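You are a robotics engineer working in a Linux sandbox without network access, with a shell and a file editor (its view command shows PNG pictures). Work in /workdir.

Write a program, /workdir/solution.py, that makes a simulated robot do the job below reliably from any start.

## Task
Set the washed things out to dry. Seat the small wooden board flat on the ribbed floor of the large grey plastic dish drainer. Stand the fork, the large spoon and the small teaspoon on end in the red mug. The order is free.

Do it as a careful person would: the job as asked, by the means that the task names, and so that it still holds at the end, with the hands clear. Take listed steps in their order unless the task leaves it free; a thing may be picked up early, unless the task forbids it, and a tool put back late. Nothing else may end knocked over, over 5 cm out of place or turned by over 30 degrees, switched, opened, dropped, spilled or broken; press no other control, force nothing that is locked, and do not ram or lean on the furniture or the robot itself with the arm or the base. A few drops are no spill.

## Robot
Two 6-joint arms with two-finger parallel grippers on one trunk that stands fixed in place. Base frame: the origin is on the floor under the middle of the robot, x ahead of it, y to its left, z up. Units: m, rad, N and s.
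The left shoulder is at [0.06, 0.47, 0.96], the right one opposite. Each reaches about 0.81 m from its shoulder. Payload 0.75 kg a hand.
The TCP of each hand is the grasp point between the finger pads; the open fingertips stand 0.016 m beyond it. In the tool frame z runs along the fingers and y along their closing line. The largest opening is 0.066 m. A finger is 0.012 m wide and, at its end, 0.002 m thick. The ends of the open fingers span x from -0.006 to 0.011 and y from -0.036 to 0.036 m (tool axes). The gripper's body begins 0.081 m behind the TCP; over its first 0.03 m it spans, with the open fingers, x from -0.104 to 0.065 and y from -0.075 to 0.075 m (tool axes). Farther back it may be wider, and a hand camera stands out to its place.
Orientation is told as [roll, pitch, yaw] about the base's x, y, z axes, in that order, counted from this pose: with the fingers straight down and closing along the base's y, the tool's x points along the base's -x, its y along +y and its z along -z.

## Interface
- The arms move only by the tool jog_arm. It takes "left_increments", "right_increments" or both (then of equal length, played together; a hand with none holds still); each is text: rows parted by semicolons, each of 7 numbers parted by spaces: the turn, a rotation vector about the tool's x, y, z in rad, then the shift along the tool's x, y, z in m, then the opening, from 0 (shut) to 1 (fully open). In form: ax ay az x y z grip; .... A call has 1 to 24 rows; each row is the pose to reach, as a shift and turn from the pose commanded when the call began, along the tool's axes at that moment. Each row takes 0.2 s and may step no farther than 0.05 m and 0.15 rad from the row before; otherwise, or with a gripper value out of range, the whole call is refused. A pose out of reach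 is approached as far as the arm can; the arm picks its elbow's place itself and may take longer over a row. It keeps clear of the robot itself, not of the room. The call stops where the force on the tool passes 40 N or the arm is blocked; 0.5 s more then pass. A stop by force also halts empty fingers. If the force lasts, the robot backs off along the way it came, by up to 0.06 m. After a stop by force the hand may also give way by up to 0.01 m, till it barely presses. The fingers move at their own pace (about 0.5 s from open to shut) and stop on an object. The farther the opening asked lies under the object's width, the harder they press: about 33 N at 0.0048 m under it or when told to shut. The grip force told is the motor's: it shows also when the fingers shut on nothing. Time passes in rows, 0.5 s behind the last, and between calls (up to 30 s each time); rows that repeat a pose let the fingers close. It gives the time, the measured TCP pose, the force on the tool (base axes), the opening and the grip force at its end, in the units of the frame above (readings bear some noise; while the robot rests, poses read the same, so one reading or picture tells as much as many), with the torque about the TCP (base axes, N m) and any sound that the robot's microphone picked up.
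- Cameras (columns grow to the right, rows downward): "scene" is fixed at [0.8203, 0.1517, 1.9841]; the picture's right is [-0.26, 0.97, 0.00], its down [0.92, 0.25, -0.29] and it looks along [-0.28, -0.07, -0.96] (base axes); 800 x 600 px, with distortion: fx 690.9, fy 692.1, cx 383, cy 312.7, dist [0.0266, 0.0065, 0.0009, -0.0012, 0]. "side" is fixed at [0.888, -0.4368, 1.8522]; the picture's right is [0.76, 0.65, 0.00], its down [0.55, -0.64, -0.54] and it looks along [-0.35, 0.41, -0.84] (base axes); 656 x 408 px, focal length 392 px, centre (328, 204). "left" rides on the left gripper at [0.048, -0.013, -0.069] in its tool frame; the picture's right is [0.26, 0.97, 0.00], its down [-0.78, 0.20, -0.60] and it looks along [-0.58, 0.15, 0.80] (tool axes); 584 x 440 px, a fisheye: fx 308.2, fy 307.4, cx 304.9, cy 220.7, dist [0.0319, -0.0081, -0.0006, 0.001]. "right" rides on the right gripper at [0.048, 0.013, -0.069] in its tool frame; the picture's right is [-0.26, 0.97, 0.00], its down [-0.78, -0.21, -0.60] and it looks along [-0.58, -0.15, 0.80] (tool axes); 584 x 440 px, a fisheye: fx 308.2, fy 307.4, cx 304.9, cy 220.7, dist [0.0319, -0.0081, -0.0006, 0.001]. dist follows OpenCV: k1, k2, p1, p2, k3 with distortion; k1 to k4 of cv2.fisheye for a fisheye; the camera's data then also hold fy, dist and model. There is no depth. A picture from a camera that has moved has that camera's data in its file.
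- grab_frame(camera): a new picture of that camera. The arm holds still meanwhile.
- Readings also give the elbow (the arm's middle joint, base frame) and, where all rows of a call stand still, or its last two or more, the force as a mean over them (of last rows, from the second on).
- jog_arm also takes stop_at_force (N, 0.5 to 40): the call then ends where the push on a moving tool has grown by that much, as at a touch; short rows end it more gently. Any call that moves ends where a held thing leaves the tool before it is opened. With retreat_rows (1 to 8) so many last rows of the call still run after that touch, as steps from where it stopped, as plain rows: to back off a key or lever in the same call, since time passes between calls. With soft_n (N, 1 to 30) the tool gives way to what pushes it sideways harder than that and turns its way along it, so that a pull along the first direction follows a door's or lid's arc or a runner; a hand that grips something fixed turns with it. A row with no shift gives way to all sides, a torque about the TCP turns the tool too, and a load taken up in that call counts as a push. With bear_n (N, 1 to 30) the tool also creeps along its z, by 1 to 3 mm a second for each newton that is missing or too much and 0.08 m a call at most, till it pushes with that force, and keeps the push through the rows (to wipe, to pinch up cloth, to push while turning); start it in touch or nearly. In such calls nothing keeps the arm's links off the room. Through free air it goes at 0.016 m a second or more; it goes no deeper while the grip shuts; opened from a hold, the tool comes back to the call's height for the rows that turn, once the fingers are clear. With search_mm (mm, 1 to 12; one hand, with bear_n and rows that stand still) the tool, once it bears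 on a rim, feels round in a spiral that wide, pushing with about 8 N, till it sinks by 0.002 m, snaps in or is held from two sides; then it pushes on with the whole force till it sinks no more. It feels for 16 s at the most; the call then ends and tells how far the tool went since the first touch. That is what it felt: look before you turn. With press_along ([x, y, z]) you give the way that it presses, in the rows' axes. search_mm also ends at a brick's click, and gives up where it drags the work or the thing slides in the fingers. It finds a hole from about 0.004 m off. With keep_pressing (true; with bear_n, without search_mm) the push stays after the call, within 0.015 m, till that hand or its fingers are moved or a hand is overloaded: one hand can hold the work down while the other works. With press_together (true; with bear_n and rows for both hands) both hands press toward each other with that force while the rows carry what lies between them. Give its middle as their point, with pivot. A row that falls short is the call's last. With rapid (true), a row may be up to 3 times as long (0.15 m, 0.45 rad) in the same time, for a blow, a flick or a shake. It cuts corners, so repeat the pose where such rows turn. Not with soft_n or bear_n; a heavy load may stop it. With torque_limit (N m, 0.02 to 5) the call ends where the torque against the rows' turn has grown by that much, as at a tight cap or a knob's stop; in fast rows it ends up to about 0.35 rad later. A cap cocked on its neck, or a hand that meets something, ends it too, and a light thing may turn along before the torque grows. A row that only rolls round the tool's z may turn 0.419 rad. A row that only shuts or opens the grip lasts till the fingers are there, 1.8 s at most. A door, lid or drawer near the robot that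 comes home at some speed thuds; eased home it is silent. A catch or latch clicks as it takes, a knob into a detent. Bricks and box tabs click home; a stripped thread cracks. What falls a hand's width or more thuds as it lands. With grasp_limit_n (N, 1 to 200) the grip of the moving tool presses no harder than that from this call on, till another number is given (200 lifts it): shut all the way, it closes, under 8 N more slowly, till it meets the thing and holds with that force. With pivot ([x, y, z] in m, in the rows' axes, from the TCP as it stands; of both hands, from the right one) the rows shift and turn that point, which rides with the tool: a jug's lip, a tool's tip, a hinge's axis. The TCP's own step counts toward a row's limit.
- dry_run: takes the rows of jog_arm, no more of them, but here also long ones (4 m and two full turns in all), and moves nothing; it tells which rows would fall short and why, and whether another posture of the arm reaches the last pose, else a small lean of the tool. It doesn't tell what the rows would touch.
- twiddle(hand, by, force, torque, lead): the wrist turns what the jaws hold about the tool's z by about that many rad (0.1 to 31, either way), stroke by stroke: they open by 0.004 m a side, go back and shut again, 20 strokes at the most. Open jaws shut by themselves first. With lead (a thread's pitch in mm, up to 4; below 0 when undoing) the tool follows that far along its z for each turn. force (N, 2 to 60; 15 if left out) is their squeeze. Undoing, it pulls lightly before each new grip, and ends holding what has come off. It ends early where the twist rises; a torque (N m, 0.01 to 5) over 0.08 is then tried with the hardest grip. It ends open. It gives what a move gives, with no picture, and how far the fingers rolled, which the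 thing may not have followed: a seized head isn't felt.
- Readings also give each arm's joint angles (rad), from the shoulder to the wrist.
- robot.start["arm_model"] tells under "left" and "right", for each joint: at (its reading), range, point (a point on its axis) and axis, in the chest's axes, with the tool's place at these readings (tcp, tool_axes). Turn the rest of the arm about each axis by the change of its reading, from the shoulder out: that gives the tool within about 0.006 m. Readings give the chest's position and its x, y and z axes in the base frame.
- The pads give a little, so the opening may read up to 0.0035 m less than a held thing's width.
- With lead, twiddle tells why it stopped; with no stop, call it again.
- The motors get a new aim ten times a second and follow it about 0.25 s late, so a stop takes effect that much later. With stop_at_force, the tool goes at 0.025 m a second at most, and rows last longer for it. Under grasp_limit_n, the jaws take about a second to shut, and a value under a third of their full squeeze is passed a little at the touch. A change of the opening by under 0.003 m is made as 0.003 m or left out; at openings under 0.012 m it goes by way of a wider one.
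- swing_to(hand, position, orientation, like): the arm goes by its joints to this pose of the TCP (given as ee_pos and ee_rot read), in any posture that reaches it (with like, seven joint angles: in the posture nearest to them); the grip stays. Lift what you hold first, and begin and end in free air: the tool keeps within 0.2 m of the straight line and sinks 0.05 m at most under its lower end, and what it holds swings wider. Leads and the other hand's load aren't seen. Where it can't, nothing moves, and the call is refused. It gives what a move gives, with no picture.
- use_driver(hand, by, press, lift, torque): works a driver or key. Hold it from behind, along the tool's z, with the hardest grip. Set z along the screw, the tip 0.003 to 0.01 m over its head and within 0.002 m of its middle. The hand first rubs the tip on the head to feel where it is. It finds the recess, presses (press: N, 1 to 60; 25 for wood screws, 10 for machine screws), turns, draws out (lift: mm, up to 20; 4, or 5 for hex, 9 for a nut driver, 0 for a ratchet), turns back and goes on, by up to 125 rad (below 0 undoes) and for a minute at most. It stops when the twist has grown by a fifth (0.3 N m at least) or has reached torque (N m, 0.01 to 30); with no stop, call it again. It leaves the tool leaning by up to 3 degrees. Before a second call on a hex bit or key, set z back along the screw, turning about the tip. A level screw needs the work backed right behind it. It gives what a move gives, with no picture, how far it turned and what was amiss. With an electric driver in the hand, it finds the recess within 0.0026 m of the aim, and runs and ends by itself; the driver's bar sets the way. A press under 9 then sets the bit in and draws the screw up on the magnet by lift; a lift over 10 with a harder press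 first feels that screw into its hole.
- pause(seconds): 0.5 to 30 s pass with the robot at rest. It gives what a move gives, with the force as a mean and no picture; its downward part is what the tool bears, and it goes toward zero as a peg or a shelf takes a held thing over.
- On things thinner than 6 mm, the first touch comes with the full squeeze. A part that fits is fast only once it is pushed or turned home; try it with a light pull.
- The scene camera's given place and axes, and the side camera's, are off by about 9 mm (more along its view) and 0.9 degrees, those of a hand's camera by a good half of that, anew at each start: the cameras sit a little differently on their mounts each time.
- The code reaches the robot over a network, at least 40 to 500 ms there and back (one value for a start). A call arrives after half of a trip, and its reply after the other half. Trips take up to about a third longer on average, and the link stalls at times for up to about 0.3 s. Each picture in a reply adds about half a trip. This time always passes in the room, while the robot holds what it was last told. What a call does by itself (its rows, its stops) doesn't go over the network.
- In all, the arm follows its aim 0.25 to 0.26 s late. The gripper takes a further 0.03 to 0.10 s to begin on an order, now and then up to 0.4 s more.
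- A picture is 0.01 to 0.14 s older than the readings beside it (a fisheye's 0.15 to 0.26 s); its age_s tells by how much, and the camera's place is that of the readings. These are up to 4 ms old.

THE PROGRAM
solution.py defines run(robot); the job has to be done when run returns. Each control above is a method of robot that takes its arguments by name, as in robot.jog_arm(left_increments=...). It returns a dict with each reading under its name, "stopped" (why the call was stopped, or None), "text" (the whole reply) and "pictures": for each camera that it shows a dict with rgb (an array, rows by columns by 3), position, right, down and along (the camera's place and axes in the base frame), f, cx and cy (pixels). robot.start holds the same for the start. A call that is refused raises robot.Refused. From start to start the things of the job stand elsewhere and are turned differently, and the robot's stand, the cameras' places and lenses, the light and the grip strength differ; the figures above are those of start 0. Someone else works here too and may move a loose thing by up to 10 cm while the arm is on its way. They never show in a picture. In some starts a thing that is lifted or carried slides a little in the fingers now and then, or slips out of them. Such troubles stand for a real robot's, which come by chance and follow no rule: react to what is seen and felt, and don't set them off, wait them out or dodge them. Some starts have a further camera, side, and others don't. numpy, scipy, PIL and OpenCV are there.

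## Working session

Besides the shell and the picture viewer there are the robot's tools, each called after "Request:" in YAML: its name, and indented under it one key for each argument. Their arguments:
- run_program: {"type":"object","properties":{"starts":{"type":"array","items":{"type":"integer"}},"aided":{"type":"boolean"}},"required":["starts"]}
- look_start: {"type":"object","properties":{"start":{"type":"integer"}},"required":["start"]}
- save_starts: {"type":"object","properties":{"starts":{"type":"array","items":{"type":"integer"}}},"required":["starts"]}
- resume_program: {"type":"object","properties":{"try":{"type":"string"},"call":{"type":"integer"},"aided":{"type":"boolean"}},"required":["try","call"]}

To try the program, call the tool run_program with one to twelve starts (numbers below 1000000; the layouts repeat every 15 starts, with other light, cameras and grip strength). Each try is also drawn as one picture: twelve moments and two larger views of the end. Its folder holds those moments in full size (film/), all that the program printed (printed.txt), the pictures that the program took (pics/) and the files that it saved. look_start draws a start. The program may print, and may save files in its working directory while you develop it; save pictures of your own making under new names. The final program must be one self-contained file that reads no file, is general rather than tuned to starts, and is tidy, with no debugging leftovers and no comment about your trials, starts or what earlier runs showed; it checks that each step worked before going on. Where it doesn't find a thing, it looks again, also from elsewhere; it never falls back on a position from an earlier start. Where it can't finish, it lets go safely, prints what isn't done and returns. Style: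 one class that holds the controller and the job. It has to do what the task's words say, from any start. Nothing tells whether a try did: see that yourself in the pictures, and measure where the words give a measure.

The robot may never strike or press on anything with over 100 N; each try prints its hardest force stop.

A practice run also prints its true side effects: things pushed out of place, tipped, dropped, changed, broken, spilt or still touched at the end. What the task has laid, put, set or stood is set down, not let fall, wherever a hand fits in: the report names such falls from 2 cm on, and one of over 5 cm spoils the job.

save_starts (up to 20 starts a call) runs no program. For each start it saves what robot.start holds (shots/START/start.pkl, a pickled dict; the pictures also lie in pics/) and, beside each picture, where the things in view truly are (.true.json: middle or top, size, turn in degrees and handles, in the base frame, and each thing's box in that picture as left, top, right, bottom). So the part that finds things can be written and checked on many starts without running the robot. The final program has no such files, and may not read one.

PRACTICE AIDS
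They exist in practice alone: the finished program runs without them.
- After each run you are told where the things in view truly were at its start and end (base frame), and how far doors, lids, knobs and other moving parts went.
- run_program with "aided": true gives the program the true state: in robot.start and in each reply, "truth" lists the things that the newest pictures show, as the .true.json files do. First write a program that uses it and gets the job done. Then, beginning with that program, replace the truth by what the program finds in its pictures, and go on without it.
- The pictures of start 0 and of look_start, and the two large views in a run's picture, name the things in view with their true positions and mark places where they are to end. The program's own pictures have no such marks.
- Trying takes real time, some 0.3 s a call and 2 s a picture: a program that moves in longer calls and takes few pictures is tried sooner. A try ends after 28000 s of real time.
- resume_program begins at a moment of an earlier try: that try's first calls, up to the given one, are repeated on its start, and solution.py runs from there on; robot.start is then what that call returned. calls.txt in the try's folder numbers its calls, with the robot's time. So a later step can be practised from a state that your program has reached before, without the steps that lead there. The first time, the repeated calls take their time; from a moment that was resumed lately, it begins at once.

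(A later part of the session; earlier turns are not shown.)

View /tmp/a.png

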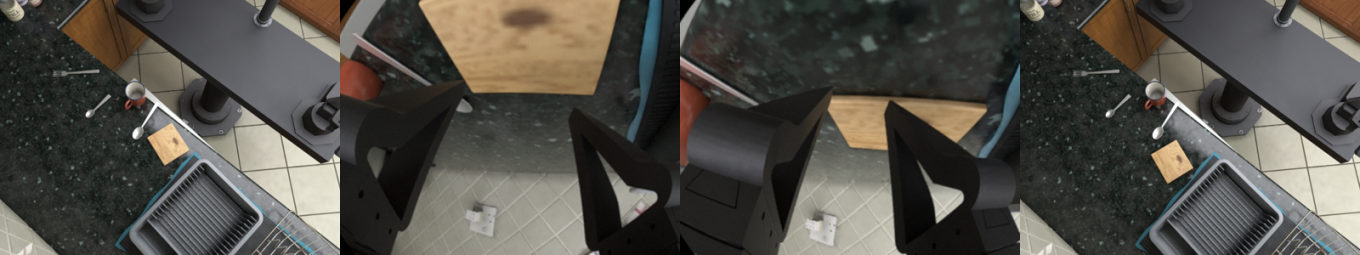

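Request:
run_program:
  starts: [49,50,51,52,53,54]
  aided: false

```text
start 49: the program ran to its end; ended at 362 s after 185 calls; force stops 0; side effects: none; picture: runs/029_start49/film.png
truly, at the start (base frame, m): small board middle [0.562, 0.092, 0.904], turned 102.0 degrees; plastic dish drainer top [0.702, 0.365, 0.92], turned -96.0 degrees; teaspoon middle [0.529, -0.293, 0.904], turned -104.0 degrees; mug top [0.588, -0.189, 0.905], turned 98.0 degrees; fork middle [0.538, -0.482, 0.904], turned 103.0 degrees; dessert spoon middle [0.56, -0.055, 0.904], turned 104.0 degrees; mug middle [0.586, -0.172, 0.946], turned 98.0 degrees; dishwasher power button middle [0.404, -0.175, 0.776], slid to -0.0 (shut 0.0, open 0.003); plastic dish drainer middle [0.732, 0.362, 0.949], turned -96.0 degrees; dishwasher start button middle [0.407, -0.13, 0.753], slid to -0.0 (shut 0.0, open 0.003); dishwasher half load button middle [0.409, -0.092, 0.753], slid to -0.0 (shut 0.0, open 0.003); dishwasher cancel button middle [0.412, -0.055, 0.753], slid to -0.0 (shut 0.0, open 0.003); draining mat middle [0.755, 0.51, 0.906], turned -92.0 degrees; drip towel middle [0.755, 0.51, 0.902], turned -92.0 degrees
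truly, at the end (base frame, m): small board middle [0.72, 0.362, 0.924], turned 78.0 degrees; plastic dish drainer top [0.702, 0.365, 0.92], turned -96.0 degrees; teaspoon middle [0.596, -0.175, 0.967], turned 126.0 degrees; mug top [0.588, -0.189, 0.905], turned 97.0 degrees; fork middle [0.585, -0.218, 1.002], turned 179.0 degrees; dessert spoon middle [0.599, -0.173, 0.987], turned -52.0 degrees; mixer bottle middle [0.237, -0.736, 1.056], turned -140.0 degrees; sports bottle middle [0.08, -0.71, 1.001], turned -170.0 degrees; mixer bottle middle [0.347, -0.788, 1.056], turned -152.0 degrees; mixer bottle middle [0.11, -0.82, 1.056], turned -160.0 degrees; drink bottle cap middle [0.427, -0.808, 1.127], turned -150.0 degrees; sports bottle cap middle [0.547, -0.735, 1.106], turned 150.0 degrees; drink bottle middle [0.427, -0.808, 1.011], turned -150.0 degrees; sports bottle cap middle [0.3, -0.88, 1.106], turned 180.0 degrees; sports bottle middle [0.487, -0.771, 1.001], turned -145.0 degrees; sports bottle middle [0.547, -0.735, 1.001], turned 150.0 degrees
truly, parts that move: dishwasher power button slides from 0 (shut) to 3 (open) mm: -0 at the start, -0 to -0 on the way, -0 at the end; dishwasher start button slides from 0 (shut) to 3 (open) mm: -0 at the start, -0 to -0 on the way, -0 at the end; dishwasher half load button slides from 0 (shut) to 3 (open) mm: -0 at the start, -0 to -0 on the way, -0 at the end; dishwasher cancel button slides from 0 (shut) to 3 (open) mm: -0 at the start, -0 to -0 on the way, -0 at the end; dishwasher programme dial turns from 0 (shut) to 120 (open) degrees: -0 at the start, -0 to -0 on the way, -0 at the end
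Done: the board and the cutlery are set out to dry.

start 50: the program ran to its end; ended at 370 s after 186 calls; force stops 0; side effects: none; picture: runs/029_start50/film.png
truly, at the start (base frame, m): small board middle [0.577, -0.07, 0.904], turned 176.0 degrees; plastic dish drainer top [0.702, 0.215, 0.92], turned -96.0 degrees; teaspoon middle [0.517, -0.462, 0.904], turned 60.0 degrees; mug top [0.496, -0.31, 0.905], turned -28.0 degrees; fork middle [0.648, -0.433, 0.904], turned 159.0 degrees; dessert spoon middle [0.594, -0.182, 0.904], turned 95.0 degrees; mug middle [0.511, -0.318, 0.946], turned -28.0 degrees; wire dish rack middle [0.732, 0.568, 0.948], turned -96.0 degrees; dishwasher power button middle [0.404, -0.325, 0.776], slid to -0.0 (shut 0.0, open 0.003); dishwasher half load button middle [0.409, -0.242, 0.753], slid to -0.0 (shut 0.0, open 0.003); dishwasher cancel button middle [0.412, -0.205, 0.753], slid to -0.0 (shut 0.0, open 0.003); dishwasher start button middle [0.407, -0.28, 0.753], slid to -0.0 (shut 0.0, open 0.003); dishwasher programme dial middle [0.414, -0.08, 0.772], turned to -0.0 degrees (shut 0.0, open 120.0); draining mat middle [0.755, 0.36, 0.906], turned -92.0 degrees; drip towel middle [0.755, 0.36, 0.902], turned -92.0 degrees
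truly, at the end (base frame, m): small board middle [0.717, 0.213, 0.924], turned 161.0 degrees; plastic dish drainer top [0.702, 0.215, 0.92], turned -96.0 degrees; teaspoon middle [0.514, -0.309, 0.968], turned 85.0 degrees; mug top [0.496, -0.31, 0.905], turned -27.0 degrees; fork middle [0.464, -0.315, 1.002], turned -81.0 degrees; dessert spoon middle [0.516, -0.296, 0.99], turned -82.0 degrees; mug middle [0.511, -0.318, 0.946], turned -27.0 degrees; dishwasher power button middle [0.404, -0.325, 0.776], slid to -0.0 (shut 0.0, open 0.003); mixer bottle middle [0.237, -0.886, 1.056], turned -140.0 degrees
truly, parts that move: dishwasher power button slides from 0 (shut) to 3 (open) mm: -0 at the start, -0 to -0 on the way, -0 at the end; dishwasher half load button slides from 0 (shut) to 3 (open) mm: -0 at the start, -0 to -0 on the way, -0 at the end; dishwasher cancel button slides from 0 (shut) to 3 (open) mm: -0 at the start, -0 to -0 on the way, -0 at the end; dishwasher start button slides from 0 (shut) to 3 (open) mm: -0 at the start, -0 to -0 on the way, -0 at the end; dishwasher programme dial turns from 0 (shut) to 120 (open) degrees: -0 at the start, -0 to -0 on the way, -0 at the end; dishwasher door turns from 0 (shut) to 88 (open) degrees: -0 at the start, -0 to -0 on the way, -0 at the end
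Done: the board and the cutlery are set out to dry.

start 51: the program ran to its end; ended at 320 s after 178 calls; force stops 0; side effects: none; picture: runs/029_start51/film.png
truly, at the start (base frame, m): small board middle [0.52, 0.008, 0.904], turned 91.0 degrees; plastic dish drainer top [0.702, 0.315, 0.92], turned -96.0 degrees; teaspoon middle [0.602, -0.321, 0.904], turned -96.0 degrees; mug top [0.624, -0.215, 0.905], turned 164.0 degrees; fork middle [0.535, -0.445, 0.904], turned 49.0 degrees; dessert spoon middle [0.52, -0.1, 0.904], turned -90.0 degrees; mug middle [0.607, -0.21, 0.946], turned 164.0 degrees; dishwasher power button middle [0.404, -0.225, 0.776], slid to -0.0 (shut 0.0, open 0.003); dishwasher start button middle [0.407, -0.18, 0.753], slid to -0.0 (shut 0.0, open 0.003); dishwasher half load button middle [0.409, -0.142, 0.753], slid to -0.0 (shut 0.0, open 0.003); dishwasher cancel button middle [0.412, -0.105, 0.753], slid to -0.0 (shut 0.0, open 0.003); plastic dish drainer middle [0.732, 0.312, 0.949], turned -96.0 degrees; draining mat middle [0.755, 0.46, 0.906], turned -92.0 degrees; drip towel middle [0.755, 0.46, 0.902], turned -92.0 degrees; wire dish rack middle [0.732, 0.668, 0.948], turned -96.0 degrees; dishwasher programme dial middle [0.414, 0.02, 0.772], turned to -0.0 degrees (shut 0.0, open 120.0)
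truly, at the end (base frame, m): small board middle [0.722, 0.315, 0.924], turned 84.0 degrees; plastic dish drainer top [0.702, 0.315, 0.92], turned -96.0 degrees; teaspoon middle [0.64, -0.198, 0.971], turned 138.0 degrees; mug top [0.624, -0.215, 0.905], turned 164.0 degrees; fork middle [0.598, -0.236, 1.001], turned 132.0 degrees; dessert spoon middle [0.642, -0.201, 0.995], turned 138.0 degrees; mixer bottle cap middle [0.237, -0.786, 1.208], turned -140.0 degrees; mixer bottle middle [0.237, -0.786, 1.056], turned -140.0 degrees; sports bottle middle [0.08, -0.76, 1.001], turned -170.0 degrees; mixer bottle cap middle [0.347, -0.838, 1.208], turned -152.0 degrees; mixer bottle middle [0.347, -0.838, 1.056], turned -152.0 degrees; mixer bottle middle [0.11, -0.87, 1.056], turned -160.0 degrees; sports bottle cap middle [0.487, -0.821, 1.106], turned -145.0 degrees
truly, parts that move: dishwasher power button slides from 0 (shut) to 3 (open) mm: -0 at the start, -0 to -0 on the way, -0 at the end; dishwasher start button slides from 0 (shut) to 3 (open) mm: -0 at the start, -0 to -0 on the way, -0 at the end; dishwasher half load button slides from 0 (shut) to 3 (open) mm: -0 at the start, -0 to -0 on the way, -0 at the end; dishwasher cancel button slides from 0 (shut) to 3 (open) mm: -0 at the start, -0 to -0 on the way, -0 at the end; dishwasher programme dial turns from 0 (shut) to 120 (open) degrees: -0 at the start, -0 to -0 on the way, -0 at the end; dishwasher door turns from 0 (shut) to 88 (open) degrees: -0 at the start, -0 to -0 on the way, -0 at the end
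Done: the board and the cutlery are set out to dry.

start 52: the program ran to its end; ended at 431 s after 220 calls; force stops 0; side effects: none; picture: runs/029_start52/film.png
truly, at the start (base frame, m): small board middle [0.537, 0.062, 0.904], turned 99.0 degrees; plastic dish drainer top [0.702, 0.365, 0.92], turned -96.0 degrees; teaspoon middle [0.618, -0.27, 0.904], turned 75.0 degrees; fork middle [0.505, -0.495, 0.904], turned 50.0 degrees; dessert spoon middle [0.526, -0.06, 0.904], turned -99.0 degrees; mug middle [0.589, -0.163, 0.946], turned 1.0 degrees; dishwasher power button middle [0.404, -0.175, 0.776], slid to -0.0 (shut 0.0, open 0.003); dishwasher programme dial middle [0.414, 0.07, 0.772], turned to -0.0 degrees (shut 0.0, open 120.0); dishwasher start button middle [0.407, -0.13, 0.753], slid to -0.0 (shut 0.0, open 0.003); dishwasher half load button middle [0.409, -0.092, 0.753], slid to -0.0 (shut 0.0, open 0.003); dishwasher cancel button middle [0.412, -0.055, 0.753], slid to -0.0 (shut 0.0, open 0.003)
truly, at the end (base frame, m): small board middle [0.719, 0.365, 0.924], turned 77.0 degrees; plastic dish drainer top [0.702, 0.365, 0.92], turned -96.0 degrees; teaspoon middle [0.583, -0.153, 0.972], turned 130.0 degrees; fork middle [0.539, -0.173, 1.001], turned 111.0 degrees; dessert spoon middle [0.596, -0.147, 0.997], turned 125.0 degrees; mixer bottle middle [0.237, -0.736, 1.056], turned -140.0 degrees; sports bottle middle [0.08, -0.71, 1.001], turned -170.0 degrees; mixer bottle cap middle [0.347, -0.788, 1.208], turned -152.0 degrees; mixer bottle middle [0.347, -0.788, 1.056], turned -152.0 degrees; mixer bottle middle [0.11, -0.82, 1.056], turned -160.0 degrees; drink bottle cap middle [0.427, -0.808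, 1.127], turned -150.0 degrees; sports bottle cap middle [0.487, -0.771, 1.106], turned -145.0 degrees; sports bottle cap middle [0.547, -0.735, 1.106], turned 150.0 degrees; drink bottle middle [0.427, -0.808, 1.011], turned -150.0 degrees; sports bottle middle [0.487, -0.771, 1.001], turned -145.0 degrees; sports bottle middle [0.547, -0.735, 1.001], turned 150.0 degrees
truly, parts that move: dishwasher power button slides from 0 (shut) to 3 (open) mm: -0 at the start, -0 to -0 on the way, -0 at the end; dishwasher programme dial turns from 0 (shut) to 120 (open) degrees: -0 at the start, -0 to -0 on the way, -0 at the end; dishwasher start button slides from 0 (shut) to 3 (open) mm: -0 at the start, -0 to -0 on the way, -0 at the end; dishwasher half load button slides from 0 (shut) to 3 (open) mm: -0 at the start, -0 to -0 on the way, -0 at the end; dishwasher cancel button slides from 0 (shut) to 3 (open) mm: -0 at the start, -0 to -0 on the way, -0 at the end
Setback: the large spoon isn't where it was
Done: the board and the cutlery are set out to dry.

start 53: the program ran to its end; ended at 373 s after 198 calls; force stops 0; side effects: none; picture: runs/029_start53/film.png
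truly, at the start (base frame, m): small board middle [0.535, 0.094, 0.904], turned 76.0 degrees; plastic dish drainer top [0.702, 0.365, 0.92], turned -96.0 degrees; teaspoon middle [0.532, -0.269, 0.904], turned 79.0 degrees; mug top [0.593, -0.169, 0.905], turned -7.0 degrees; fork middle [0.507, -0.382, 0.904], turned -54.0 degrees; dessert spoon middle [0.52, -0.05, 0.904], turned -90.0 degrees; mug middle [0.61, -0.171, 0.946], turned -7.0 degrees; dishwasher power button middle [0.404, -0.175, 0.776], slid to -0.0 (shut 0.0, open 0.003); dishwasher start button middle [0.407, -0.13, 0.753], slid to -0.0 (shut 0.0, open 0.003); dishwasher half load button middle [0.409, -0.092, 0.753], slid to -0.0 (shut 0.0, open 0.003); dishwasher cancel button middle [0.412, -0.055, 0.753], slid to -0.0 (shut 0.0, open 0.003)
truly, at the end (base frame, m): small board middle [0.704, 0.372, 0.924], turned 94.0 degrees; plastic dish drainer top [0.702, 0.365, 0.92], turned -96.0 degrees; teaspoon middle [0.61, -0.151, 0.972], turned 149.0 degrees; mug top [0.593, -0.169, 0.905], turned -7.0 degrees; fork middle [0.567, -0.191, 1.001], turned 130.0 degrees; dessert spoon middle [0.608, -0.152, 0.995], turned 144.0 degrees; sports bottle cap middle [0.08, -0.71, 1.106], turned -170.0 degrees; mixer bottle middle [0.237, -0.736, 1.056], turned -140.0 degrees; sports bottle middle [0.08, -0.71, 1.001], turned -170.0 degrees; mixer bottle middle [0.347, -0.788, 1.056], turned -152.0 degrees; mixer bottle middle [0.11, -0.82, 1.056], turned -160.0 degrees; sports bottle cap middle [0.487, -0.771, 1.106], turned -145.0 degrees; sports bottle cap middle [0.3, -0.88, 1.106], turned 180.0 degrees; drink bottle middle [0.426, -0.808, 1.011], turned -150.0 degrees; sports bottle middle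 [0.487, -0.771, 1.001], turned -145.0 degrees; sports bottle middle [0.546, -0.735, 1.001], turned 150.0 degrees
truly, parts that move: dishwasher power button slides from 0 (shut) to 3 (open) mm: -0 at the start, -0 to -0 on the way, -0 at the end; dishwasher start button slides from 0 (shut) to 3 (open) mm: -0 at the start, -0 to -0 on the way, -0 at the end; dishwasher half load button slides from 0 (shut) to 3 (open) mm: -0 at the start, -0 to -0 on the way, -0 at the end; dishwasher cancel button slides from 0 (shut) to 3 (open) mm: -0 at the start, -0 to -0 on the way, -0 at the end; dishwasher programme dial turns from 0 (shut) to 120 (open) degrees: -0 at the start, -0 to -0 on the way, -0 at the end
Done: the board and the cutlery are set out to dry.

start 54: the program ran to its end; ended at 341 s after 190 calls; force stops 0; side effects: none; picture: runs/029_start54/film.png
truly, at the start (base frame, m): small board middle [0.515, 0.086, 0.904], turned -6.0 degrees; plastic dish drainer top [0.702, 0.365, 0.92], turned -96.0 degrees; teaspoon middle [0.497, -0.246, 0.904], turned -45.0 degrees; mug top [0.655, -0.165, 0.905], turned 146.0 degrees; fork middle [0.493, -0.461, 0.904], turned -18.0 degrees; dessert spoon middle [0.52, -0.05, 0.904], turned -90.0 degrees; dishwasher programme dial middle [0.414, 0.07, 0.772], turned to -0.0 degrees (shut 0.0, open 120.0); dishwasher power button middle [0.404, -0.175, 0.776], slid to -0.0 (shut 0.0, open 0.003); dishwasher start button middle [0.407, -0.13, 0.753], slid to -0.0 (shut 0.0, open 0.003); dishwasher half load button middle [0.409, -0.092, 0.753], slid to -0.0 (shut 0.0, open 0.003); dishwasher cancel button middle [0.412, -0.055, 0.753], slid to -0.0 (shut 0.0, open 0.003); mug middle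 [0.641, -0.155, 0.946], turned 146.0 degrees
truly, at the end (base frame, m): small board middle [0.73, 0.361, 0.924], turned -8.0 degrees; plastic dish drainer top [0.702, 0.365, 0.92], turned -96.0 degrees; teaspoon middle [0.677, -0.16, 0.971], turned 103.0 degrees; mug top [0.655, -0.165, 0.905], turned 146.0 degrees; fork middle [0.623, -0.165, 1.002], turned 92.0 degrees; dessert spoon middle [0.676, -0.158, 0.994], turned 102.0 degrees; mixer bottle middle [0.237, -0.736, 1.056], turned -140.0 degrees; sports bottle middle [0.08, -0.71, 1.001], turned -170.0 degrees; mixer bottle middle [0.347, -0.788, 1.056], turned -152.0 degrees; mixer bottle middle [0.11, -0.82, 1.056], turned -160.0 degrees; drink bottle cap middle [0.427, -0.808, 1.127], turned -150.0 degrees; sports bottle cap middle [0.547, -0.735, 1.106], turned 150.0 degrees; drink bottle middle [0.427, -0.808, 1.011], turned -150.0 degrees; sports bottle middle [0.547, -0.735, 1.001], turned 150.0 degrees; sports bottle middle [0.3, -0.88, 1.001], turned 180.0 degrees
truly, parts that move: dishwasher programme dial turns from 0 (shut) to 120 (open) degrees: -0 at the start, -0 to -0 on the way, -0 at the end; dishwasher power button slides from 0 (shut) to 3 (open) mm: -0 at the start, -0 to -0 on the way, -0 at the end; dishwasher start button slides from 0 (shut) to 3 (open) mm: -0 at the start, -0 to -0 on the way, -0 at the end; dishwasher half load button slides from 0 (shut) to 3 (open) mm: -0 at the start, -0 to -0 on the way, -0 at the end; dishwasher cancel button slides from 0 (shut) to 3 (open) mm: -0 at the start, -0 to -0 on the way, -0 at the end
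Setback: the teaspoon isn't where it was
Done: the board and the cutlery are set out to dry.
```

```bash
cd /workdir && md5sum solution.py dev/final_v2.py && wc -l solution.py && ls runs | tail -10
```

```text
66e4d8e310b44e4019fc78132f8f942d  solution.py
66e4d8e310b44e4019fc78132f8f942d  dev/final_v2.py
1593 solution.py
026_start47
026_start48
027_start41
028_start48
029_start49
029_start50
029_start51
029_start52
029_start53
029_start54
```

Request:
run_program:
  starts: [55,56,57,58,59,60]

```text
start 55: the program ran to its end; ended at 392 s after 240 calls; force stops 0; side effects: none; picture: runs/030_start55/film.png
truly, at the start (base frame, m): small board middle [0.533, 0.031, 0.904], turned 139.0 degrees; plastic dish drainer top [0.702, 0.315, 0.92], turned -96.0 degrees; teaspoon middle [0.626, -0.33, 0.904], turned 178.0 degrees; fork middle [0.508, -0.479, 0.904], turned 126.0 degrees; dessert spoon middle [0.52, -0.1, 0.904], turned -90.0 degrees; mug middle [0.597, -0.186, 0.946], turned -16.0 degrees; dishwasher power button middle [0.404, -0.225, 0.776], slid to -0.0 (shut 0.0, open 0.003); dishwasher start button middle [0.407, -0.18, 0.753], slid to -0.0 (shut 0.0, open 0.003)
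truly, at the end (base frame, m): small board middle [0.739, 0.315, 0.924], turned 177.0 degrees; plastic dish drainer top [0.702, 0.315, 0.92], turned -96.0 degrees; teaspoon middle [0.581, -0.171, 0.972], turned 150.0 degrees; mug top [0.58, -0.181, 0.905], turned -16.0 degrees; fork middle [0.568, -0.213, 0.998], turned 158.0 degrees; dessert spoon middle [0.591, -0.166, 0.997], turned 142.0 degrees; mixer bottle middle [0.237, -0.786, 1.056], turned -140.0 degrees; sports bottle middle [0.08, -0.76, 1.001], turned -170.0 degrees; mixer bottle middle [0.347, -0.838, 1.056], turned -152.0 degrees; mixer bottle middle [0.11, -0.87, 1.056], turned -160.0 degrees; drink bottle cap middle [0.427, -0.858, 1.127], turned -150.0 degrees; sports bottle cap middle [0.487, -0.821, 1.106], turned -145.0 degrees; sports bottle cap middle [0.547, -0.785, 1.106], turned 150.0 degrees
truly, parts that move: dishwasher power button slides from 0 (shut) to 3 (open) mm: -0 at the start, -0 to -0 on the way, -0 at the end; dishwasher start button slides from 0 (shut) to 3 (open) mm: -0 at the start, -0 to -0 on the way, -0 at the end; dishwasher half load button slides from 0 (shut) to 3 (open) mm: -0 at the start, -0 to -0 on the way, -0 at the end; dishwasher cancel button slides from 0 (shut) to 3 (open) mm: -0 at the start, -0 to -0 on the way, -0 at the end; dishwasher programme dial turns from 0 (shut) to 120 (open) degrees: -0 at the start, -0 to -0 on the way, -0 at the end
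Setback: stopped in row 7 (right hand): the held thing left the tool; the commanded pose is now the measured one
Done: the board and the cutlery are set out to dry.

start 56: the program ran to its end; ended at 370 s after 209 calls; force stops 0; side effects: none; picture: runs/030_start56/film.png
truly, at the start (base frame, m): small board middle [0.525, 0.037, 0.904], turned -150.0 degrees; plastic dish drainer top [0.702, 0.315, 0.92], turned -96.0 degrees; teaspoon middle [0.498, -0.33, 0.904], turned -137.0 degrees; mug top [0.522, -0.143, 0.905], turned 148.0 degrees; fork middle [0.528, -0.522, 0.904], turned 50.0 degrees; dessert spoon middle [0.619, -0.163, 0.904], turned -1.0 degrees; mug middle [0.507, -0.134, 0.946], turned 148.0 degrees; dishwasher power button middle [0.404, -0.225, 0.776], slid to -0.0 (shut 0.0, open 0.003); dishwasher programme dial middle [0.414, 0.02, 0.772], turned to -0.0 degrees (shut 0.0, open 120.0); dishwasher start button middle [0.407, -0.18, 0.753], slid to -0.0 (shut 0.0, open 0.003); dishwasher half load button middle [0.409, -0.142, 0.753], slid to -0.0 (shut 0.0, open 0.003); dishwasher cancel button middle [0.412, -0.105, 0.753], slid to -0.0 (shut 0.0, open 0.003)
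truly, at the end (base frame, m): small board middle [0.742, 0.313, 0.924], turned 169.0 degrees; plastic dish drainer top [0.702, 0.315, 0.92], turned -96.0 degrees; teaspoon middle [0.531, -0.131, 0.968], turned 118.0 degrees; mug top [0.52, -0.146, 0.905], turned 142.0 degrees; fork middle [0.491, -0.155, 1.002], turned 113.0 degrees; dessert spoon middle [0.548, -0.139, 0.997], turned 101.0 degrees; mixer bottle middle [0.237, -0.786, 1.056], turned -140.0 degrees; sports bottle middle [0.08, -0.76, 1.001], turned -170.0 degrees; mixer bottle middle [0.347, -0.838, 1.056], turned -152.0 degrees; mixer bottle middle [0.11, -0.87, 1.056], turned -160.0 degrees; drink bottle cap middle [0.426, -0.858, 1.127], turned -150.0 degrees
truly, parts that move: dishwasher power button slides from 0 (shut) to 3 (open) mm: -0 at the start, -0 to -0 on the way, -0 at the end; dishwasher programme dial turns from 0 (shut) to 120 (open) degrees: -0 at the start, -0 to -0 on the way, -0 at the end; dishwasher start button slides from 0 (shut) to 3 (open) mm: -0 at the start, -0 to -0 on the way, -0 at the end; dishwasher half load button slides from 0 (shut) to 3 (open) mm: -0 at the start, -0 to -0 on the way, -0 at the end; dishwasher cancel button slides from 0 (shut) to 3 (open) mm: -0 at the start, -0 to -0 on the way, -0 at the end
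Done: the board and the cutlery are set out to dry.

start 57: the program ran to its end; ended at 337 s after 191 calls; force stops 0; side effects: none; picture: runs/030_start57/film.png
truly, at the start (base frame, m): small board middle [0.579, 0.076, 0.904], turned -146.0 degrees; plastic dish drainer top [0.702, 0.365, 0.92], turned -96.0 degrees; teaspoon middle [0.51, -0.27, 0.904], turned -90.0 degrees; fork middle [0.552, -0.445, 0.904], turned 110.0 degrees; dessert spoon middle [0.52, -0.05, 0.904], turned -90.0 degrees; mug middle [0.587, -0.159, 0.946], turned -9.0 degrees; dishwasher power button middle [0.404, -0.175, 0.776], slid to -0.0 (shut 0.0, open 0.003); dishwasher start button middle [0.407, -0.13, 0.753], slid to -0.0 (shut 0.0, open 0.003); dishwasher half load button middle [0.409, -0.092, 0.753], slid to -0.0 (shut 0.0, open 0.003); dishwasher cancel button middle [0.412, -0.055, 0.753], slid to -0.0 (shut 0.0, open 0.003); dishwasher programme dial middle [0.414, 0.07, 0.772], turned to -0.0 degrees (shut 0.0, open 120.0)
truly, at the end (base frame, m): small board middle [0.722, 0.367, 0.924], turned 175.0 degrees; plastic dish drainer top [0.702, 0.365, 0.92], turned -96.0 degrees; teaspoon middle [0.578, -0.146, 0.969], turned 148.0 degrees; fork middle [0.578, -0.142, 0.996], turned 146.0 degrees; dessert spoon middle [0.587, -0.132, 0.994], turned 149.0 degrees; mixer bottle middle [0.237, -0.736, 1.056], turned -140.0 degrees; sports bottle middle [0.08, -0.71, 1.001], turned -170.0 degrees; mixer bottle middle [0.347, -0.788, 1.056], turned -152.0 degrees; mixer bottle middle [0.11, -0.82, 1.056], turned -160.0 degrees; drink bottle cap middle [0.426, -0.808, 1.127], turned -150.0 degrees; sports bottle cap middle [0.487, -0.771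, 1.106], turned -145.0 degrees; sports bottle cap middle [0.546, -0.735, 1.106], turned 150.0 degrees; sports bottle cap middle [0.3, -0.88, 1.106], turned 180.0 degrees; drink bottle middle [0.426, -0.808, 1.011], turned -150.0 degrees; sports bottle middle [0.487, -0.771, 1.001], turned -145.0 degrees; sports bottle middle [0.546, -0.735, 1.001], turned 150.0 degrees
truly, parts that move: dishwasher power button slides from 0 (shut) to 3 (open) mm: -0 at the start, -0 to -0 on the way, -0 at the end; dishwasher start button slides from 0 (shut) to 3 (open) mm: -0 at the start, -0 to -0 on the way, -0 at the end; dishwasher half load button slides from 0 (shut) to 3 (open) mm: -0 at the start, -0 to -0 on the way, -0 at the end; dishwasher cancel button slides from 0 (shut) to 3 (open) mm: -0 at the start, -0 to -0 on the way, -0 at the end; dishwasher programme dial turns from 0 (shut) to 120 (open) degrees: -0 at the start, -0 to -0 on the way, -0 at the end
Done: the board and the cutlery are set out to dry.

start 58: the program ran to its end; ended at 423 s after 220 calls; force stops 0; side effects: none; picture: runs/030_start58/film.png
truly, at the start (base frame, m): small board middle [0.523, 0.025, 0.904], turned 151.0 degrees; plastic dish drainer top [0.702, 0.315, 0.92], turned -96.0 degrees; teaspoon middle [0.611, -0.359, 0.904], turned 43.0 degrees; mug top [0.59, -0.225, 0.905], turned -171.0 degrees; fork middle [0.621, -0.491, 0.904], turned 113.0 degrees; dessert spoon middle [0.589, -0.106, 0.904], turned -99.0 degrees; mug middle [0.573, -0.228, 0.946], turned -171.0 degrees; dishwasher power button middle [0.404, -0.225, 0.776], slid to -0.0 (shut 0.0, open 0.003); dishwasher start button middle [0.407, -0.18, 0.753], slid to -0.0 (shut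 0.0, open 0.003); dishwasher half load button middle [0.409, -0.142, 0.753], slid to -0.0 (shut 0.0, open 0.003); dishwasher cancel button middle [0.412, -0.105, 0.753], slid to -0.0 (shut 0.0, open 0.003); plastic dish drainer middle [0.732, 0.312, 0.949], turned -96.0 degrees; draining mat middle [0.755, 0.46, 0.906], turned -92.0 degrees; drip towel middle [0.755, 0.46, 0.902], turned -92.0 degrees; wire dish rack middle [0.732, 0.668, 0.948], turned -96.0 degrees; dishwasher programme dial middle [0.414, 0.02, 0.772], turned to -0.0 degrees (shut 0.0, open 120.0)
truly, at the end (base frame, m): small board middle [0.725, 0.308, 0.924], turned 177.0 degrees; plastic dish drainer top [0.702, 0.315, 0.92], turned -96.0 degrees; teaspoon middle [0.604, -0.222, 0.971], turned 103.0 degrees; mug top [0.591, -0.227, 0.905], turned -174.0 degrees; fork middle [0.575, -0.255, 1.002], turned 150.0 degrees; dessert spoon middle [0.616, -0.212, 0.997], turned 123.0 degrees; sports bottle cap middle [0.08, -0.76, 1.106], turned -170.0 degrees; mixer bottle middle [0.237, -0.786, 1.056], turned -140.0 degrees; sports bottle middle [0.08, -0.76, 1.001], turned -170.0 degrees; mixer bottle cap middle [0.347, -0.838, 1.208], turned -152.0 degrees; mixer bottle middle [0.347, -0.838, 1.056], turned -152.0 degrees; sports bottle cap middle [0.487, -0.821, 1.106], turned -145.0 degrees; mixer bottle middle [0.11, -0.87, 1.056], turned -160.0 degrees
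truly, parts that move: dishwasher power button slides from 0 (shut) to 3 (open) mm: -0 at the start, -0 to -0 on the way, -0 at the end; dishwasher start button slides from 0 (shut) to 3 (open) mm: -0 at the start, -0 to -0 on the way, -0 at the end; dishwasher half load button slides from 0 (shut) to 3 (open) mm: -0 at the start, -0 to -0 on the way, -0 at the end; dishwasher cancel button slides from 0 (shut) to 3 (open) mm: -0 at the start, -0 to -0 on the way, -0 at the end; dishwasher programme dial turns from 0 (shut) to 120 (open) degrees: -0 at the start, -0 to -0 on the way, -0 at the end
Done: the board and the cutlery are set out to dry.

start 59: the program ran to its end; ended at 415 s after 227 calls; force stops 0; side effects: none; picture: runs/030_start59/film.png
truly, at the start (base frame, m): small board middle [0.575, 0.103, 0.904], turned -4.0 degrees; plastic dish drainer top [0.752, 0.365, 0.92], turned -96.0 degrees; teaspoon middle [0.585, -0.332, 0.904], turned -141.0 degrees; mug top [0.639, -0.193, 0.905], turned 70.0 degrees; fork middle [0.566, -0.469, 0.904], turned -65.0 degrees; dessert spoon middle [0.576, -0.036, 0.904], turned 88.0 degrees; dishwasher power button middle [0.454, -0.175, 0.776], slid to -0.0 (shut 0.0, open 0.003); mug middle [0.645, -0.177, 0.946], turned 70.0 degrees; dishwasher start button middle [0.457, -0.13, 0.753], slid to -0.0 (shut 0.0, open 0.003); dishwasher half load button middle [0.459, -0.092, 0.753], slid to -0.0 (shut 0.0, open 0.003); plastic dish drainer middle [0.782, 0.362, 0.949], turned -96.0 degrees; dishwasher cancel button middle [0.462, -0.055, 0.753], slid to -0.0 (shut 0.0, open 0.003)
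truly, at the end (base frame, m): small board middle [0.773, 0.37, 0.924], turned -5.0 degrees; plastic dish drainer top [0.752, 0.365, 0.92], turned -96.0 degrees; teaspoon middle [0.645, -0.178, 0.969], turned 159.0 degrees; fork middle [0.604, -0.188, 1.002], turned 82.0 degrees; dessert spoon middle [0.657, -0.184, 0.984], turned -54.0 degrees; sports bottle cap middle [0.13, -0.71, 1.106], turned -170.0 degrees; mixer bottle cap middle [0.287, -0.736, 1.208], turned -140.0 degrees; mixer bottle middle [0.287, -0.736, 1.056], turned -140.0 degrees; sports bottle middle [0.13, -0.71, 1.001], turned -170.0 degrees; mixer bottle middle [0.397, -0.788, 1.056], turned -152.0 degrees; mixer bottle middle [0.16, -0.82, 1.056], turned -160.0 degrees; drink bottle cap middle [0.477, -0.808, 1.127], turned -150.0 degrees; sports bottle cap middle [0.537, -0.771, 1.106], turned -145.0 degrees; sports bottle cap middle [0.35, -0.88, 1.106], turned 180.0 degrees; drink bottle middle [0.477, -0.808, 1.011], turned -150.0 degrees; sports bottle cap middle [0.597, -0.735, 1.106], turned 150.0 degrees
truly, parts that move: dishwasher power button slides from 0 (shut) to 3 (open) mm: -0 at the start, -0 to -0 on the way, -0 at the end; dishwasher start button slides from 0 (shut) to 3 (open) mm: -0 at the start, -0 to -0 on the way, -0 at the end; dishwasher half load button slides from 0 (shut) to 3 (open) mm: -0 at the start, -0 to -0 on the way, -0 at the end; dishwasher cancel button slides from 0 (shut) to 3 (open) mm: -0 at the start, -0 to -0 on the way, -0 at the end; dishwasher programme dial turns from 0 (shut) to 120 (open) degrees: -0 at the start, -0 to -0 on the way, -0 at the end
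Setback: stopped in row 6 (right hand): the held thing left the tool; the commanded pose is now the measured one
Done: the board and the cutlery are set out to dry.

start 60: the program ran to its end; ended at 334 s after 204 calls; force stops 0; side effects: none; picture: runs/030_start60/film.png
truly, at the start (base frame, m): small board middle [0.521, 0.016, 0.904], turned 6.0 degrees; plastic dish drainer top [0.702, 0.315, 0.92], turned -96.0 degrees; teaspoon middle [0.51, -0.32, 0.904], turned -90.0 degrees; mug top [0.545, -0.21, 0.905], turned -109.0 degrees; fork middle [0.519, -0.438, 0.904], turned 92.0 degrees; dessert spoon middle [0.555, -0.104, 0.904], turned -78.0 degrees; mug middle [0.539, -0.226, 0.946], turned -109.0 degrees; dishwasher power button middle [0.404, -0.225, 0.776], slid to -0.0 (shut 0.0, open 0.003); dishwasher start button middle [0.407, -0.18, 0.753], slid to -0.0 (shut 0.0, open 0.003); dishwasher half load button middle [0.409, -0.142, 0.753], slid to -0.0 (shut 0.0, open 0.003); plastic dish drainer middle [0.732, 0.312, 0.949], turned -96.0 degrees; dishwasher cancel button middle [0.412, -0.105, 0.753], slid to -0.0 (shut 0.0, open 0.003); draining mat middle [0.755, 0.46, 0.906], turned -92.0 degrees; drip towel middle [0.755, 0.46, 0.902], turned -92.0 degrees; wire dish rack middle [0.732, 0.668, 0.948], turned -96.0 degrees; dishwasher programme dial middle [0.414, 0.02, 0.772], turned to -0.0 degrees (shut 0.0, open 120.0)
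truly, at the end (base frame, m): small board middle [0.732, 0.314, 0.924], turned -7.0 degrees; plastic dish drainer top [0.702, 0.315, 0.92], turned -96.0 degrees; teaspoon middle [0.547, -0.207, 0.972], turned 129.0 degrees; mug top [0.545, -0.21, 0.905], turned -109.0 degrees; fork middle [0.528, -0.239, 1.002], turned 150.0 degrees; dessert spoon middle [0.557, -0.201, 0.997], turned 129.0 degrees; sports bottle cap middle [0.08, -0.76, 1.106], turned -170.0 degrees; mixer bottle middle [0.237, -0.786, 1.056], turned -140.0 degrees; sports bottle middle [0.08, -0.76, 1.001], turned -170.0 degrees; mixer bottle cap middle [0.347, -0.838, 1.208], turned -152.0 degrees; mixer bottle middle [0.347, -0.838, 1.056], turned -152.0 degrees; drink bottle cap middle [0.426, -0.858, 1.127], turned -150.0 degrees; mixer bottle middle [0.11, -0.87, 1.056], turned -160.0 degrees; sports bottle cap middle [0.487, -0.821, 1.106], turned -145.0 degrees; sports bottle cap middle [0.546, -0.785, 1.106], turned 150.0 degrees
truly, parts that move: dishwasher power button slides from 0 (shut) to 3 (open) mm: -0 at the start, -0 to -0 on the way, -0 at the end; dishwasher start button slides from 0 (shut) to 3 (open) mm: -0 at the start, -0 to -0 on the way, -0 at the end; dishwasher half load button slides from 0 (shut) to 3 (open) mm: -0 at the start, -0 to -0 on the way, -0 at the end; dishwasher cancel button slides from 0 (shut) to 3 (open) mm: -0 at the start, -0 to -0 on the way, -0 at the end; dishwasher programme dial turns from 0 (shut) to 120 (open) degrees: -0 at the start, -0 to -0 on the way, -0 at the end
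Setback: stopped in row 7 (right hand): the held thing left the tool; the commanded pose is now the measured one
Done: the board and the cutlery are set out to dry.
```

View /workdir/runs/030_start59/film.png

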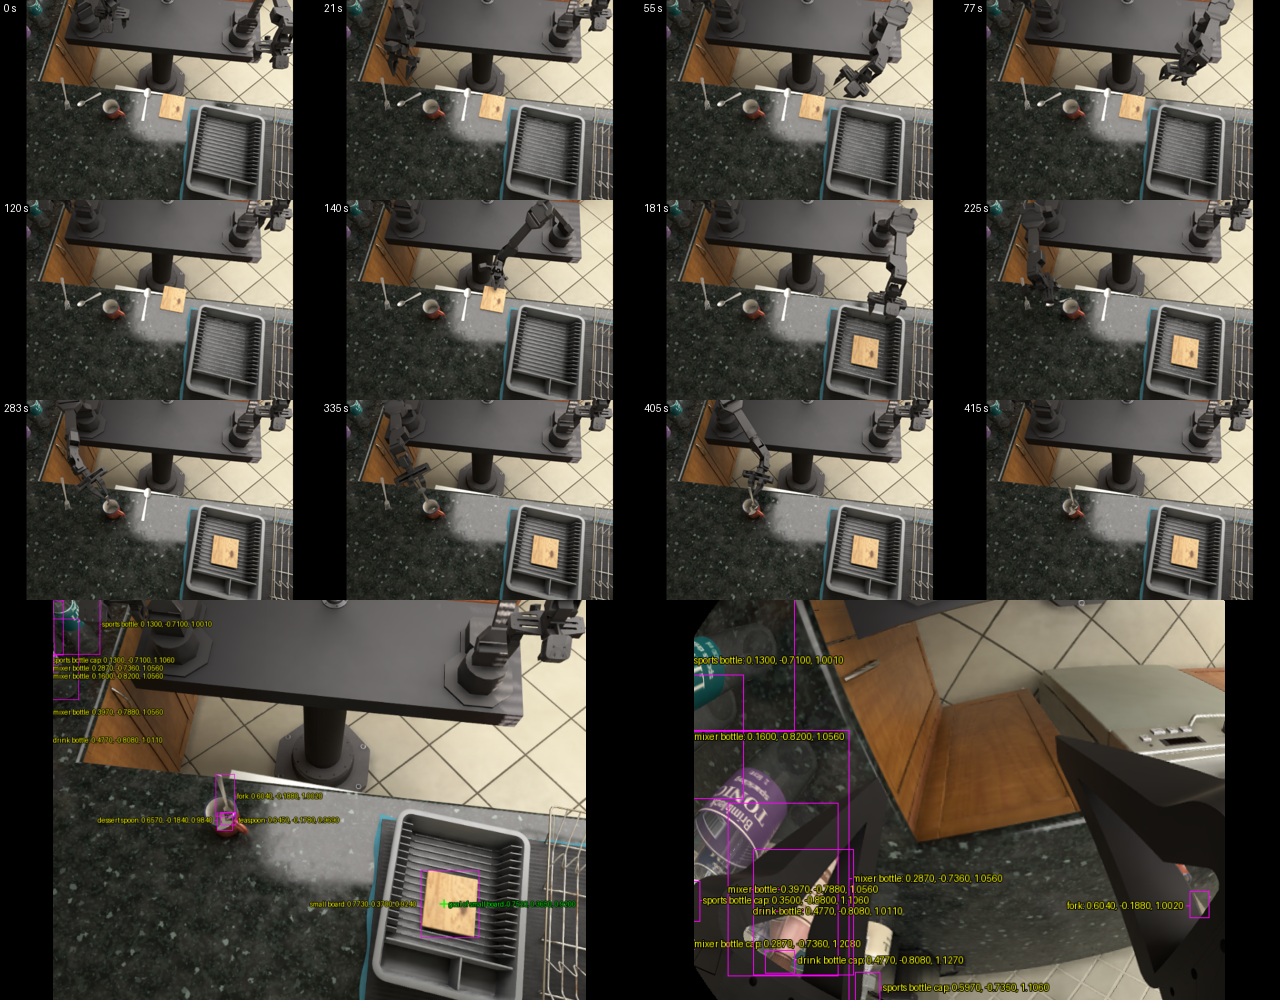

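```bash
cd /workdir && for s in 55 59 60; do echo "== $s"; cat runs/030_start$s/printed.txt | tail -10; ls runs/030_start$s runs/030_start$s/film; done; for s in 52 54; do echo "== $s"; cat runs/029_start$s/printed.txt; done
```

```text
== 55
Setback: stopped in row 7 (right hand): the held thing left the tool; the commanded pose is now the measured one
Done: the board and the cutlery are set out to dry.
runs/030_start55:
calls.txt
film
film.png
pics
printed.txt
solution.py

runs/030_start55/film:
00_0s.png
01_22s.png
02_48s.png
03_95s.png
04_117s.png
05_137s.png
06_160s.png
07_195s.png
08_221s.png
09_302s.png
10_355s.png
11_392s.png
== 59
Setback: stopped in row 6 (right hand): the held thing left the tool; the commanded pose is now the measured one
Done: the board and the cutlery are set out to dry.
runs/030_start59:
calls.txt
film
film.png
pics
printed.txt
solution.py

runs/030_start59/film:
00_0s.png
01_21s.png
02_55s.png
03_77s.png
04_120s.png
05_140s.png
06_181s.png
07_225s.png
08_283s.png
09_335s.png
10_405s.png
11_415s.png
== 60
Setback: stopped in row 7 (right hand): the held thing left the tool; the commanded pose is now the measured one
Done: the board and the cutlery are set out to dry.
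runs/030_start60:
calls.txt
film
film.png
pics
printed.txt
solution.py

runs/030_start60/film:
00_0s.png
01_20s.png
02_44s.png
03_72s.png
04_102s.png
05_122s.png
06_148s.png
07_179s.png
08_213s.png
09_264s.png
10_302s.png
11_334s.png
== 52
Setback: the large spoon isn't where it was
Done: the board and the cutlery are set out to dry.
== 54
Setback: the teaspoon isn't where it was
Done: the board and the cutlery are set out to dry.
```

```bash
cd /workdir && ls runs/030_start59/pics | tail -12; for s in 55 59 60; do echo "== $s"; grep -n -i "left the tool" -B3 -A3 runs/030_start$s/calls.txt | cut -c1-220; done; head -5 runs/030_start59/calls.txt | cut -c1-200
```

```text
223_scene.json
223_scene.png
226_right.json
226_right.png
229_right.json
229_right.png
240_scene.json
240_scene.png
252_scene.json
252_scene.png
258_scene.json
258_scene.png
== 55
== 59
== 60
1 1.8 s swing_to
2 3.4 s swing_to
3 3.7 s grab_frame
4 5.7 s swing_to
5 7.0 s pause
```

```bash
cd /workdir && python3 - <<'E'
import cv2,glob,numpy as np
def crop(p,c,h=60,s=5):
    im=cv2.imread(p); x,y=c
    return cv2.resize(im[max(0,y-h):y+h,max(0,x-h):x+h],None,fx=s,fy=s,interpolation=cv2.INTER_CUBIC)
ims=[crop(p,(258,325),55,4) for p in ['runs/030_start59/pics/240_scene.png','runs/030_start59/pics/252_scene.png','runs/030_start59/pics/258_scene.png']]
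ims=[np.clip(255*(i/255.)**0.7,0,255).astype('uint8') for i in ims]
cv2.imwrite('/tmp/a59.png',np.hstack(ims))
E
ls runs/030_start59/pics/*.png | xargs -n1 basename | tr '\n' ' '; echo; sed -n 95,227p runs/030_start59/calls.txt | tr '\n' ';' | cut -c1-4000
```

```text
000_left.png 000_right.png 000_scene.png 000_side.png 003_scene.png 006_right.png 010_right.png 014_right.png 019_right.png 023_right.png 028_right.png 032_right.png 037_left.png 041_left.png 045_left.png 049_left.png 054_left.png 058_left.png 062_left.png 064_scene.png 069_left.png 074_left.png 089_scene.png 095_scene.png 099_scene.png 105_scene.png 109_scene.png 117_scene.png 121_left.png 125_right.png 129_right.png 140_scene.png 144_right.png 147_right.png 163_scene.png 166_right.png 170_right.png 180_scene.png 188_scene.png 193_scene.png 196_right.png 200_right.png 210_scene.png 218_scene.png 223_scene.png 226_right.png 229_right.png 240_scene.png 252_scene.png 258_scene.png 
95 171.2 s swing_to;96 171.4 s grab_frame;97 179.7 s swing_to;98 181.0 s pause;99 181.2 s grab_frame;100 183.6 s swing_to;101 188.7 s swing_to;102 189.9 s pause;103 190.2 s grab_frame;104 192.1 s jog_arm;105 193.3 s pause;106 193.6 s grab_frame;107 195.3 s jog_arm;108 197.5 s jog_arm;109 199.0 s jog_arm;110 200.0 s swing_to;111 202.1 s jog_arm;112 204.7 s jog_arm;113 206.3 s jog_arm;114 211.2 s swing_to;115 212.7 s jog_arm;116 213.0 s grab_frame;117 224.0 s swing_to;118 225.2 s pause;119 225.5 s grab_frame;120 227.4 s jog_arm;121 228.8 s pause;122 229.0 s grab_frame;123 230.7 s jog_arm;124 232.9 s jog_arm;125 234.4 s jog_arm;126 235.4 s swing_to;127 237.5 s jog_arm;128 239.7 s jog_arm;129 241.6 s jog_arm;130 242.7 s jog_arm;131 244.1 s jog_arm;132 245.7 s jog_arm;133 247.8 s jog_arm;134 250.1 s swing_to;135 251.7 s jog_arm;136 252.0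 s grab_frame;137 260.7 s swing_to;138 262.0 s pause;139 262.2 s grab_frame;140 264.2 s jog_arm;141 265.4 s pause;142 265.7 s grab_frame;143 267.4 s jog_arm;144 269.6 s jog_arm;145 271.1 s jog_arm;146 272.1 s swing_to;147 274.2 s jog_arm;148 279.9 s jog_arm;149 280.9 s jog_arm;150 282.0 s jog_arm;151 282.5 s grab_frame;152 284.2 s jog_arm;153 285.8 s jog_arm;154 287.3 s jog_arm;155 288.9 s jog_arm;156 290.4 s jog_arm;157 292.0 s jog_arm;158 293.5 s jog_arm;159 293.8 s grab_frame;160 295.5 s jog_arm;161 297.6 s jog_arm;162 300.3 s swing_to;163 301.8 s jog_arm;164 302.1 s grab_frame;165 311.1 s swing_to;166 312.3 s pause;167 312.6 s grab_frame;168 314.5 s jog_arm;169 315.7 s jog_arm;170 316.9 s pause;171 317.2 s grab_frame;172 318.9 s jog_arm;173 321.1 s jog_arm;174 322.6 s jog_arm;175 323.6 s swing_to;176 325.8 s jog_arm;177 331.4 s jog_arm;178 333.9 s jog_arm;179 335.1 s jog_arm;180 335.4 s grab_frame;181 337.1 s jog_arm;182 338.7 s jog_arm;183 340.0 s jog_arm;184 341.8 s jog_arm;185 343.4 s jog_arm;186 344.9 s jog_arm;187 346.4 s jog_arm;188 346.7 s grab_frame;189 348.2 s jog_arm;190 350.3 s jog_arm;191 353.4 s swing_to;192 355.0 s jog_arm;193 355.3 s grab_frame;194 364.4 s swing_to;195 365.7 s pause;196 365.9 s grab_frame;197 367.9 s jog_arm;198 369.1 s pause;199 369.4 s grab_frame;200 371.2 s jog_arm;201 373.4 s jog_arm;202 374.9 s jog_arm;203 375.9 s swing_to;204 378.0 s jog_arm;205 383.7 s jog_arm;206 385.7 s jog_arm;207 387.0 s jog_arm;208 388.1 s jog_arm;209 388.4 s grab_frame;210 390.1 s jog_arm;211 391.6 s jog_arm;212 393.2 s jog_arm;213 394.7 s jog_arm;214 396.3 s jog_arm;215 397.8 s jog_arm;216 399.4 s jog_arm;217 400.7 s jog_arm;218 402.2 s jog_arm;219 403.8 s jog_arm;220 405.1 s jog_arm;221 405.4 s grab_frame;222 406.9 s jog_arm;223 409.1 s jog_arm;224 410.2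 s swing_to;225 413.2 s swing_to;226 414.9 s jog_arm;227 415.2 s grab_frame;
```

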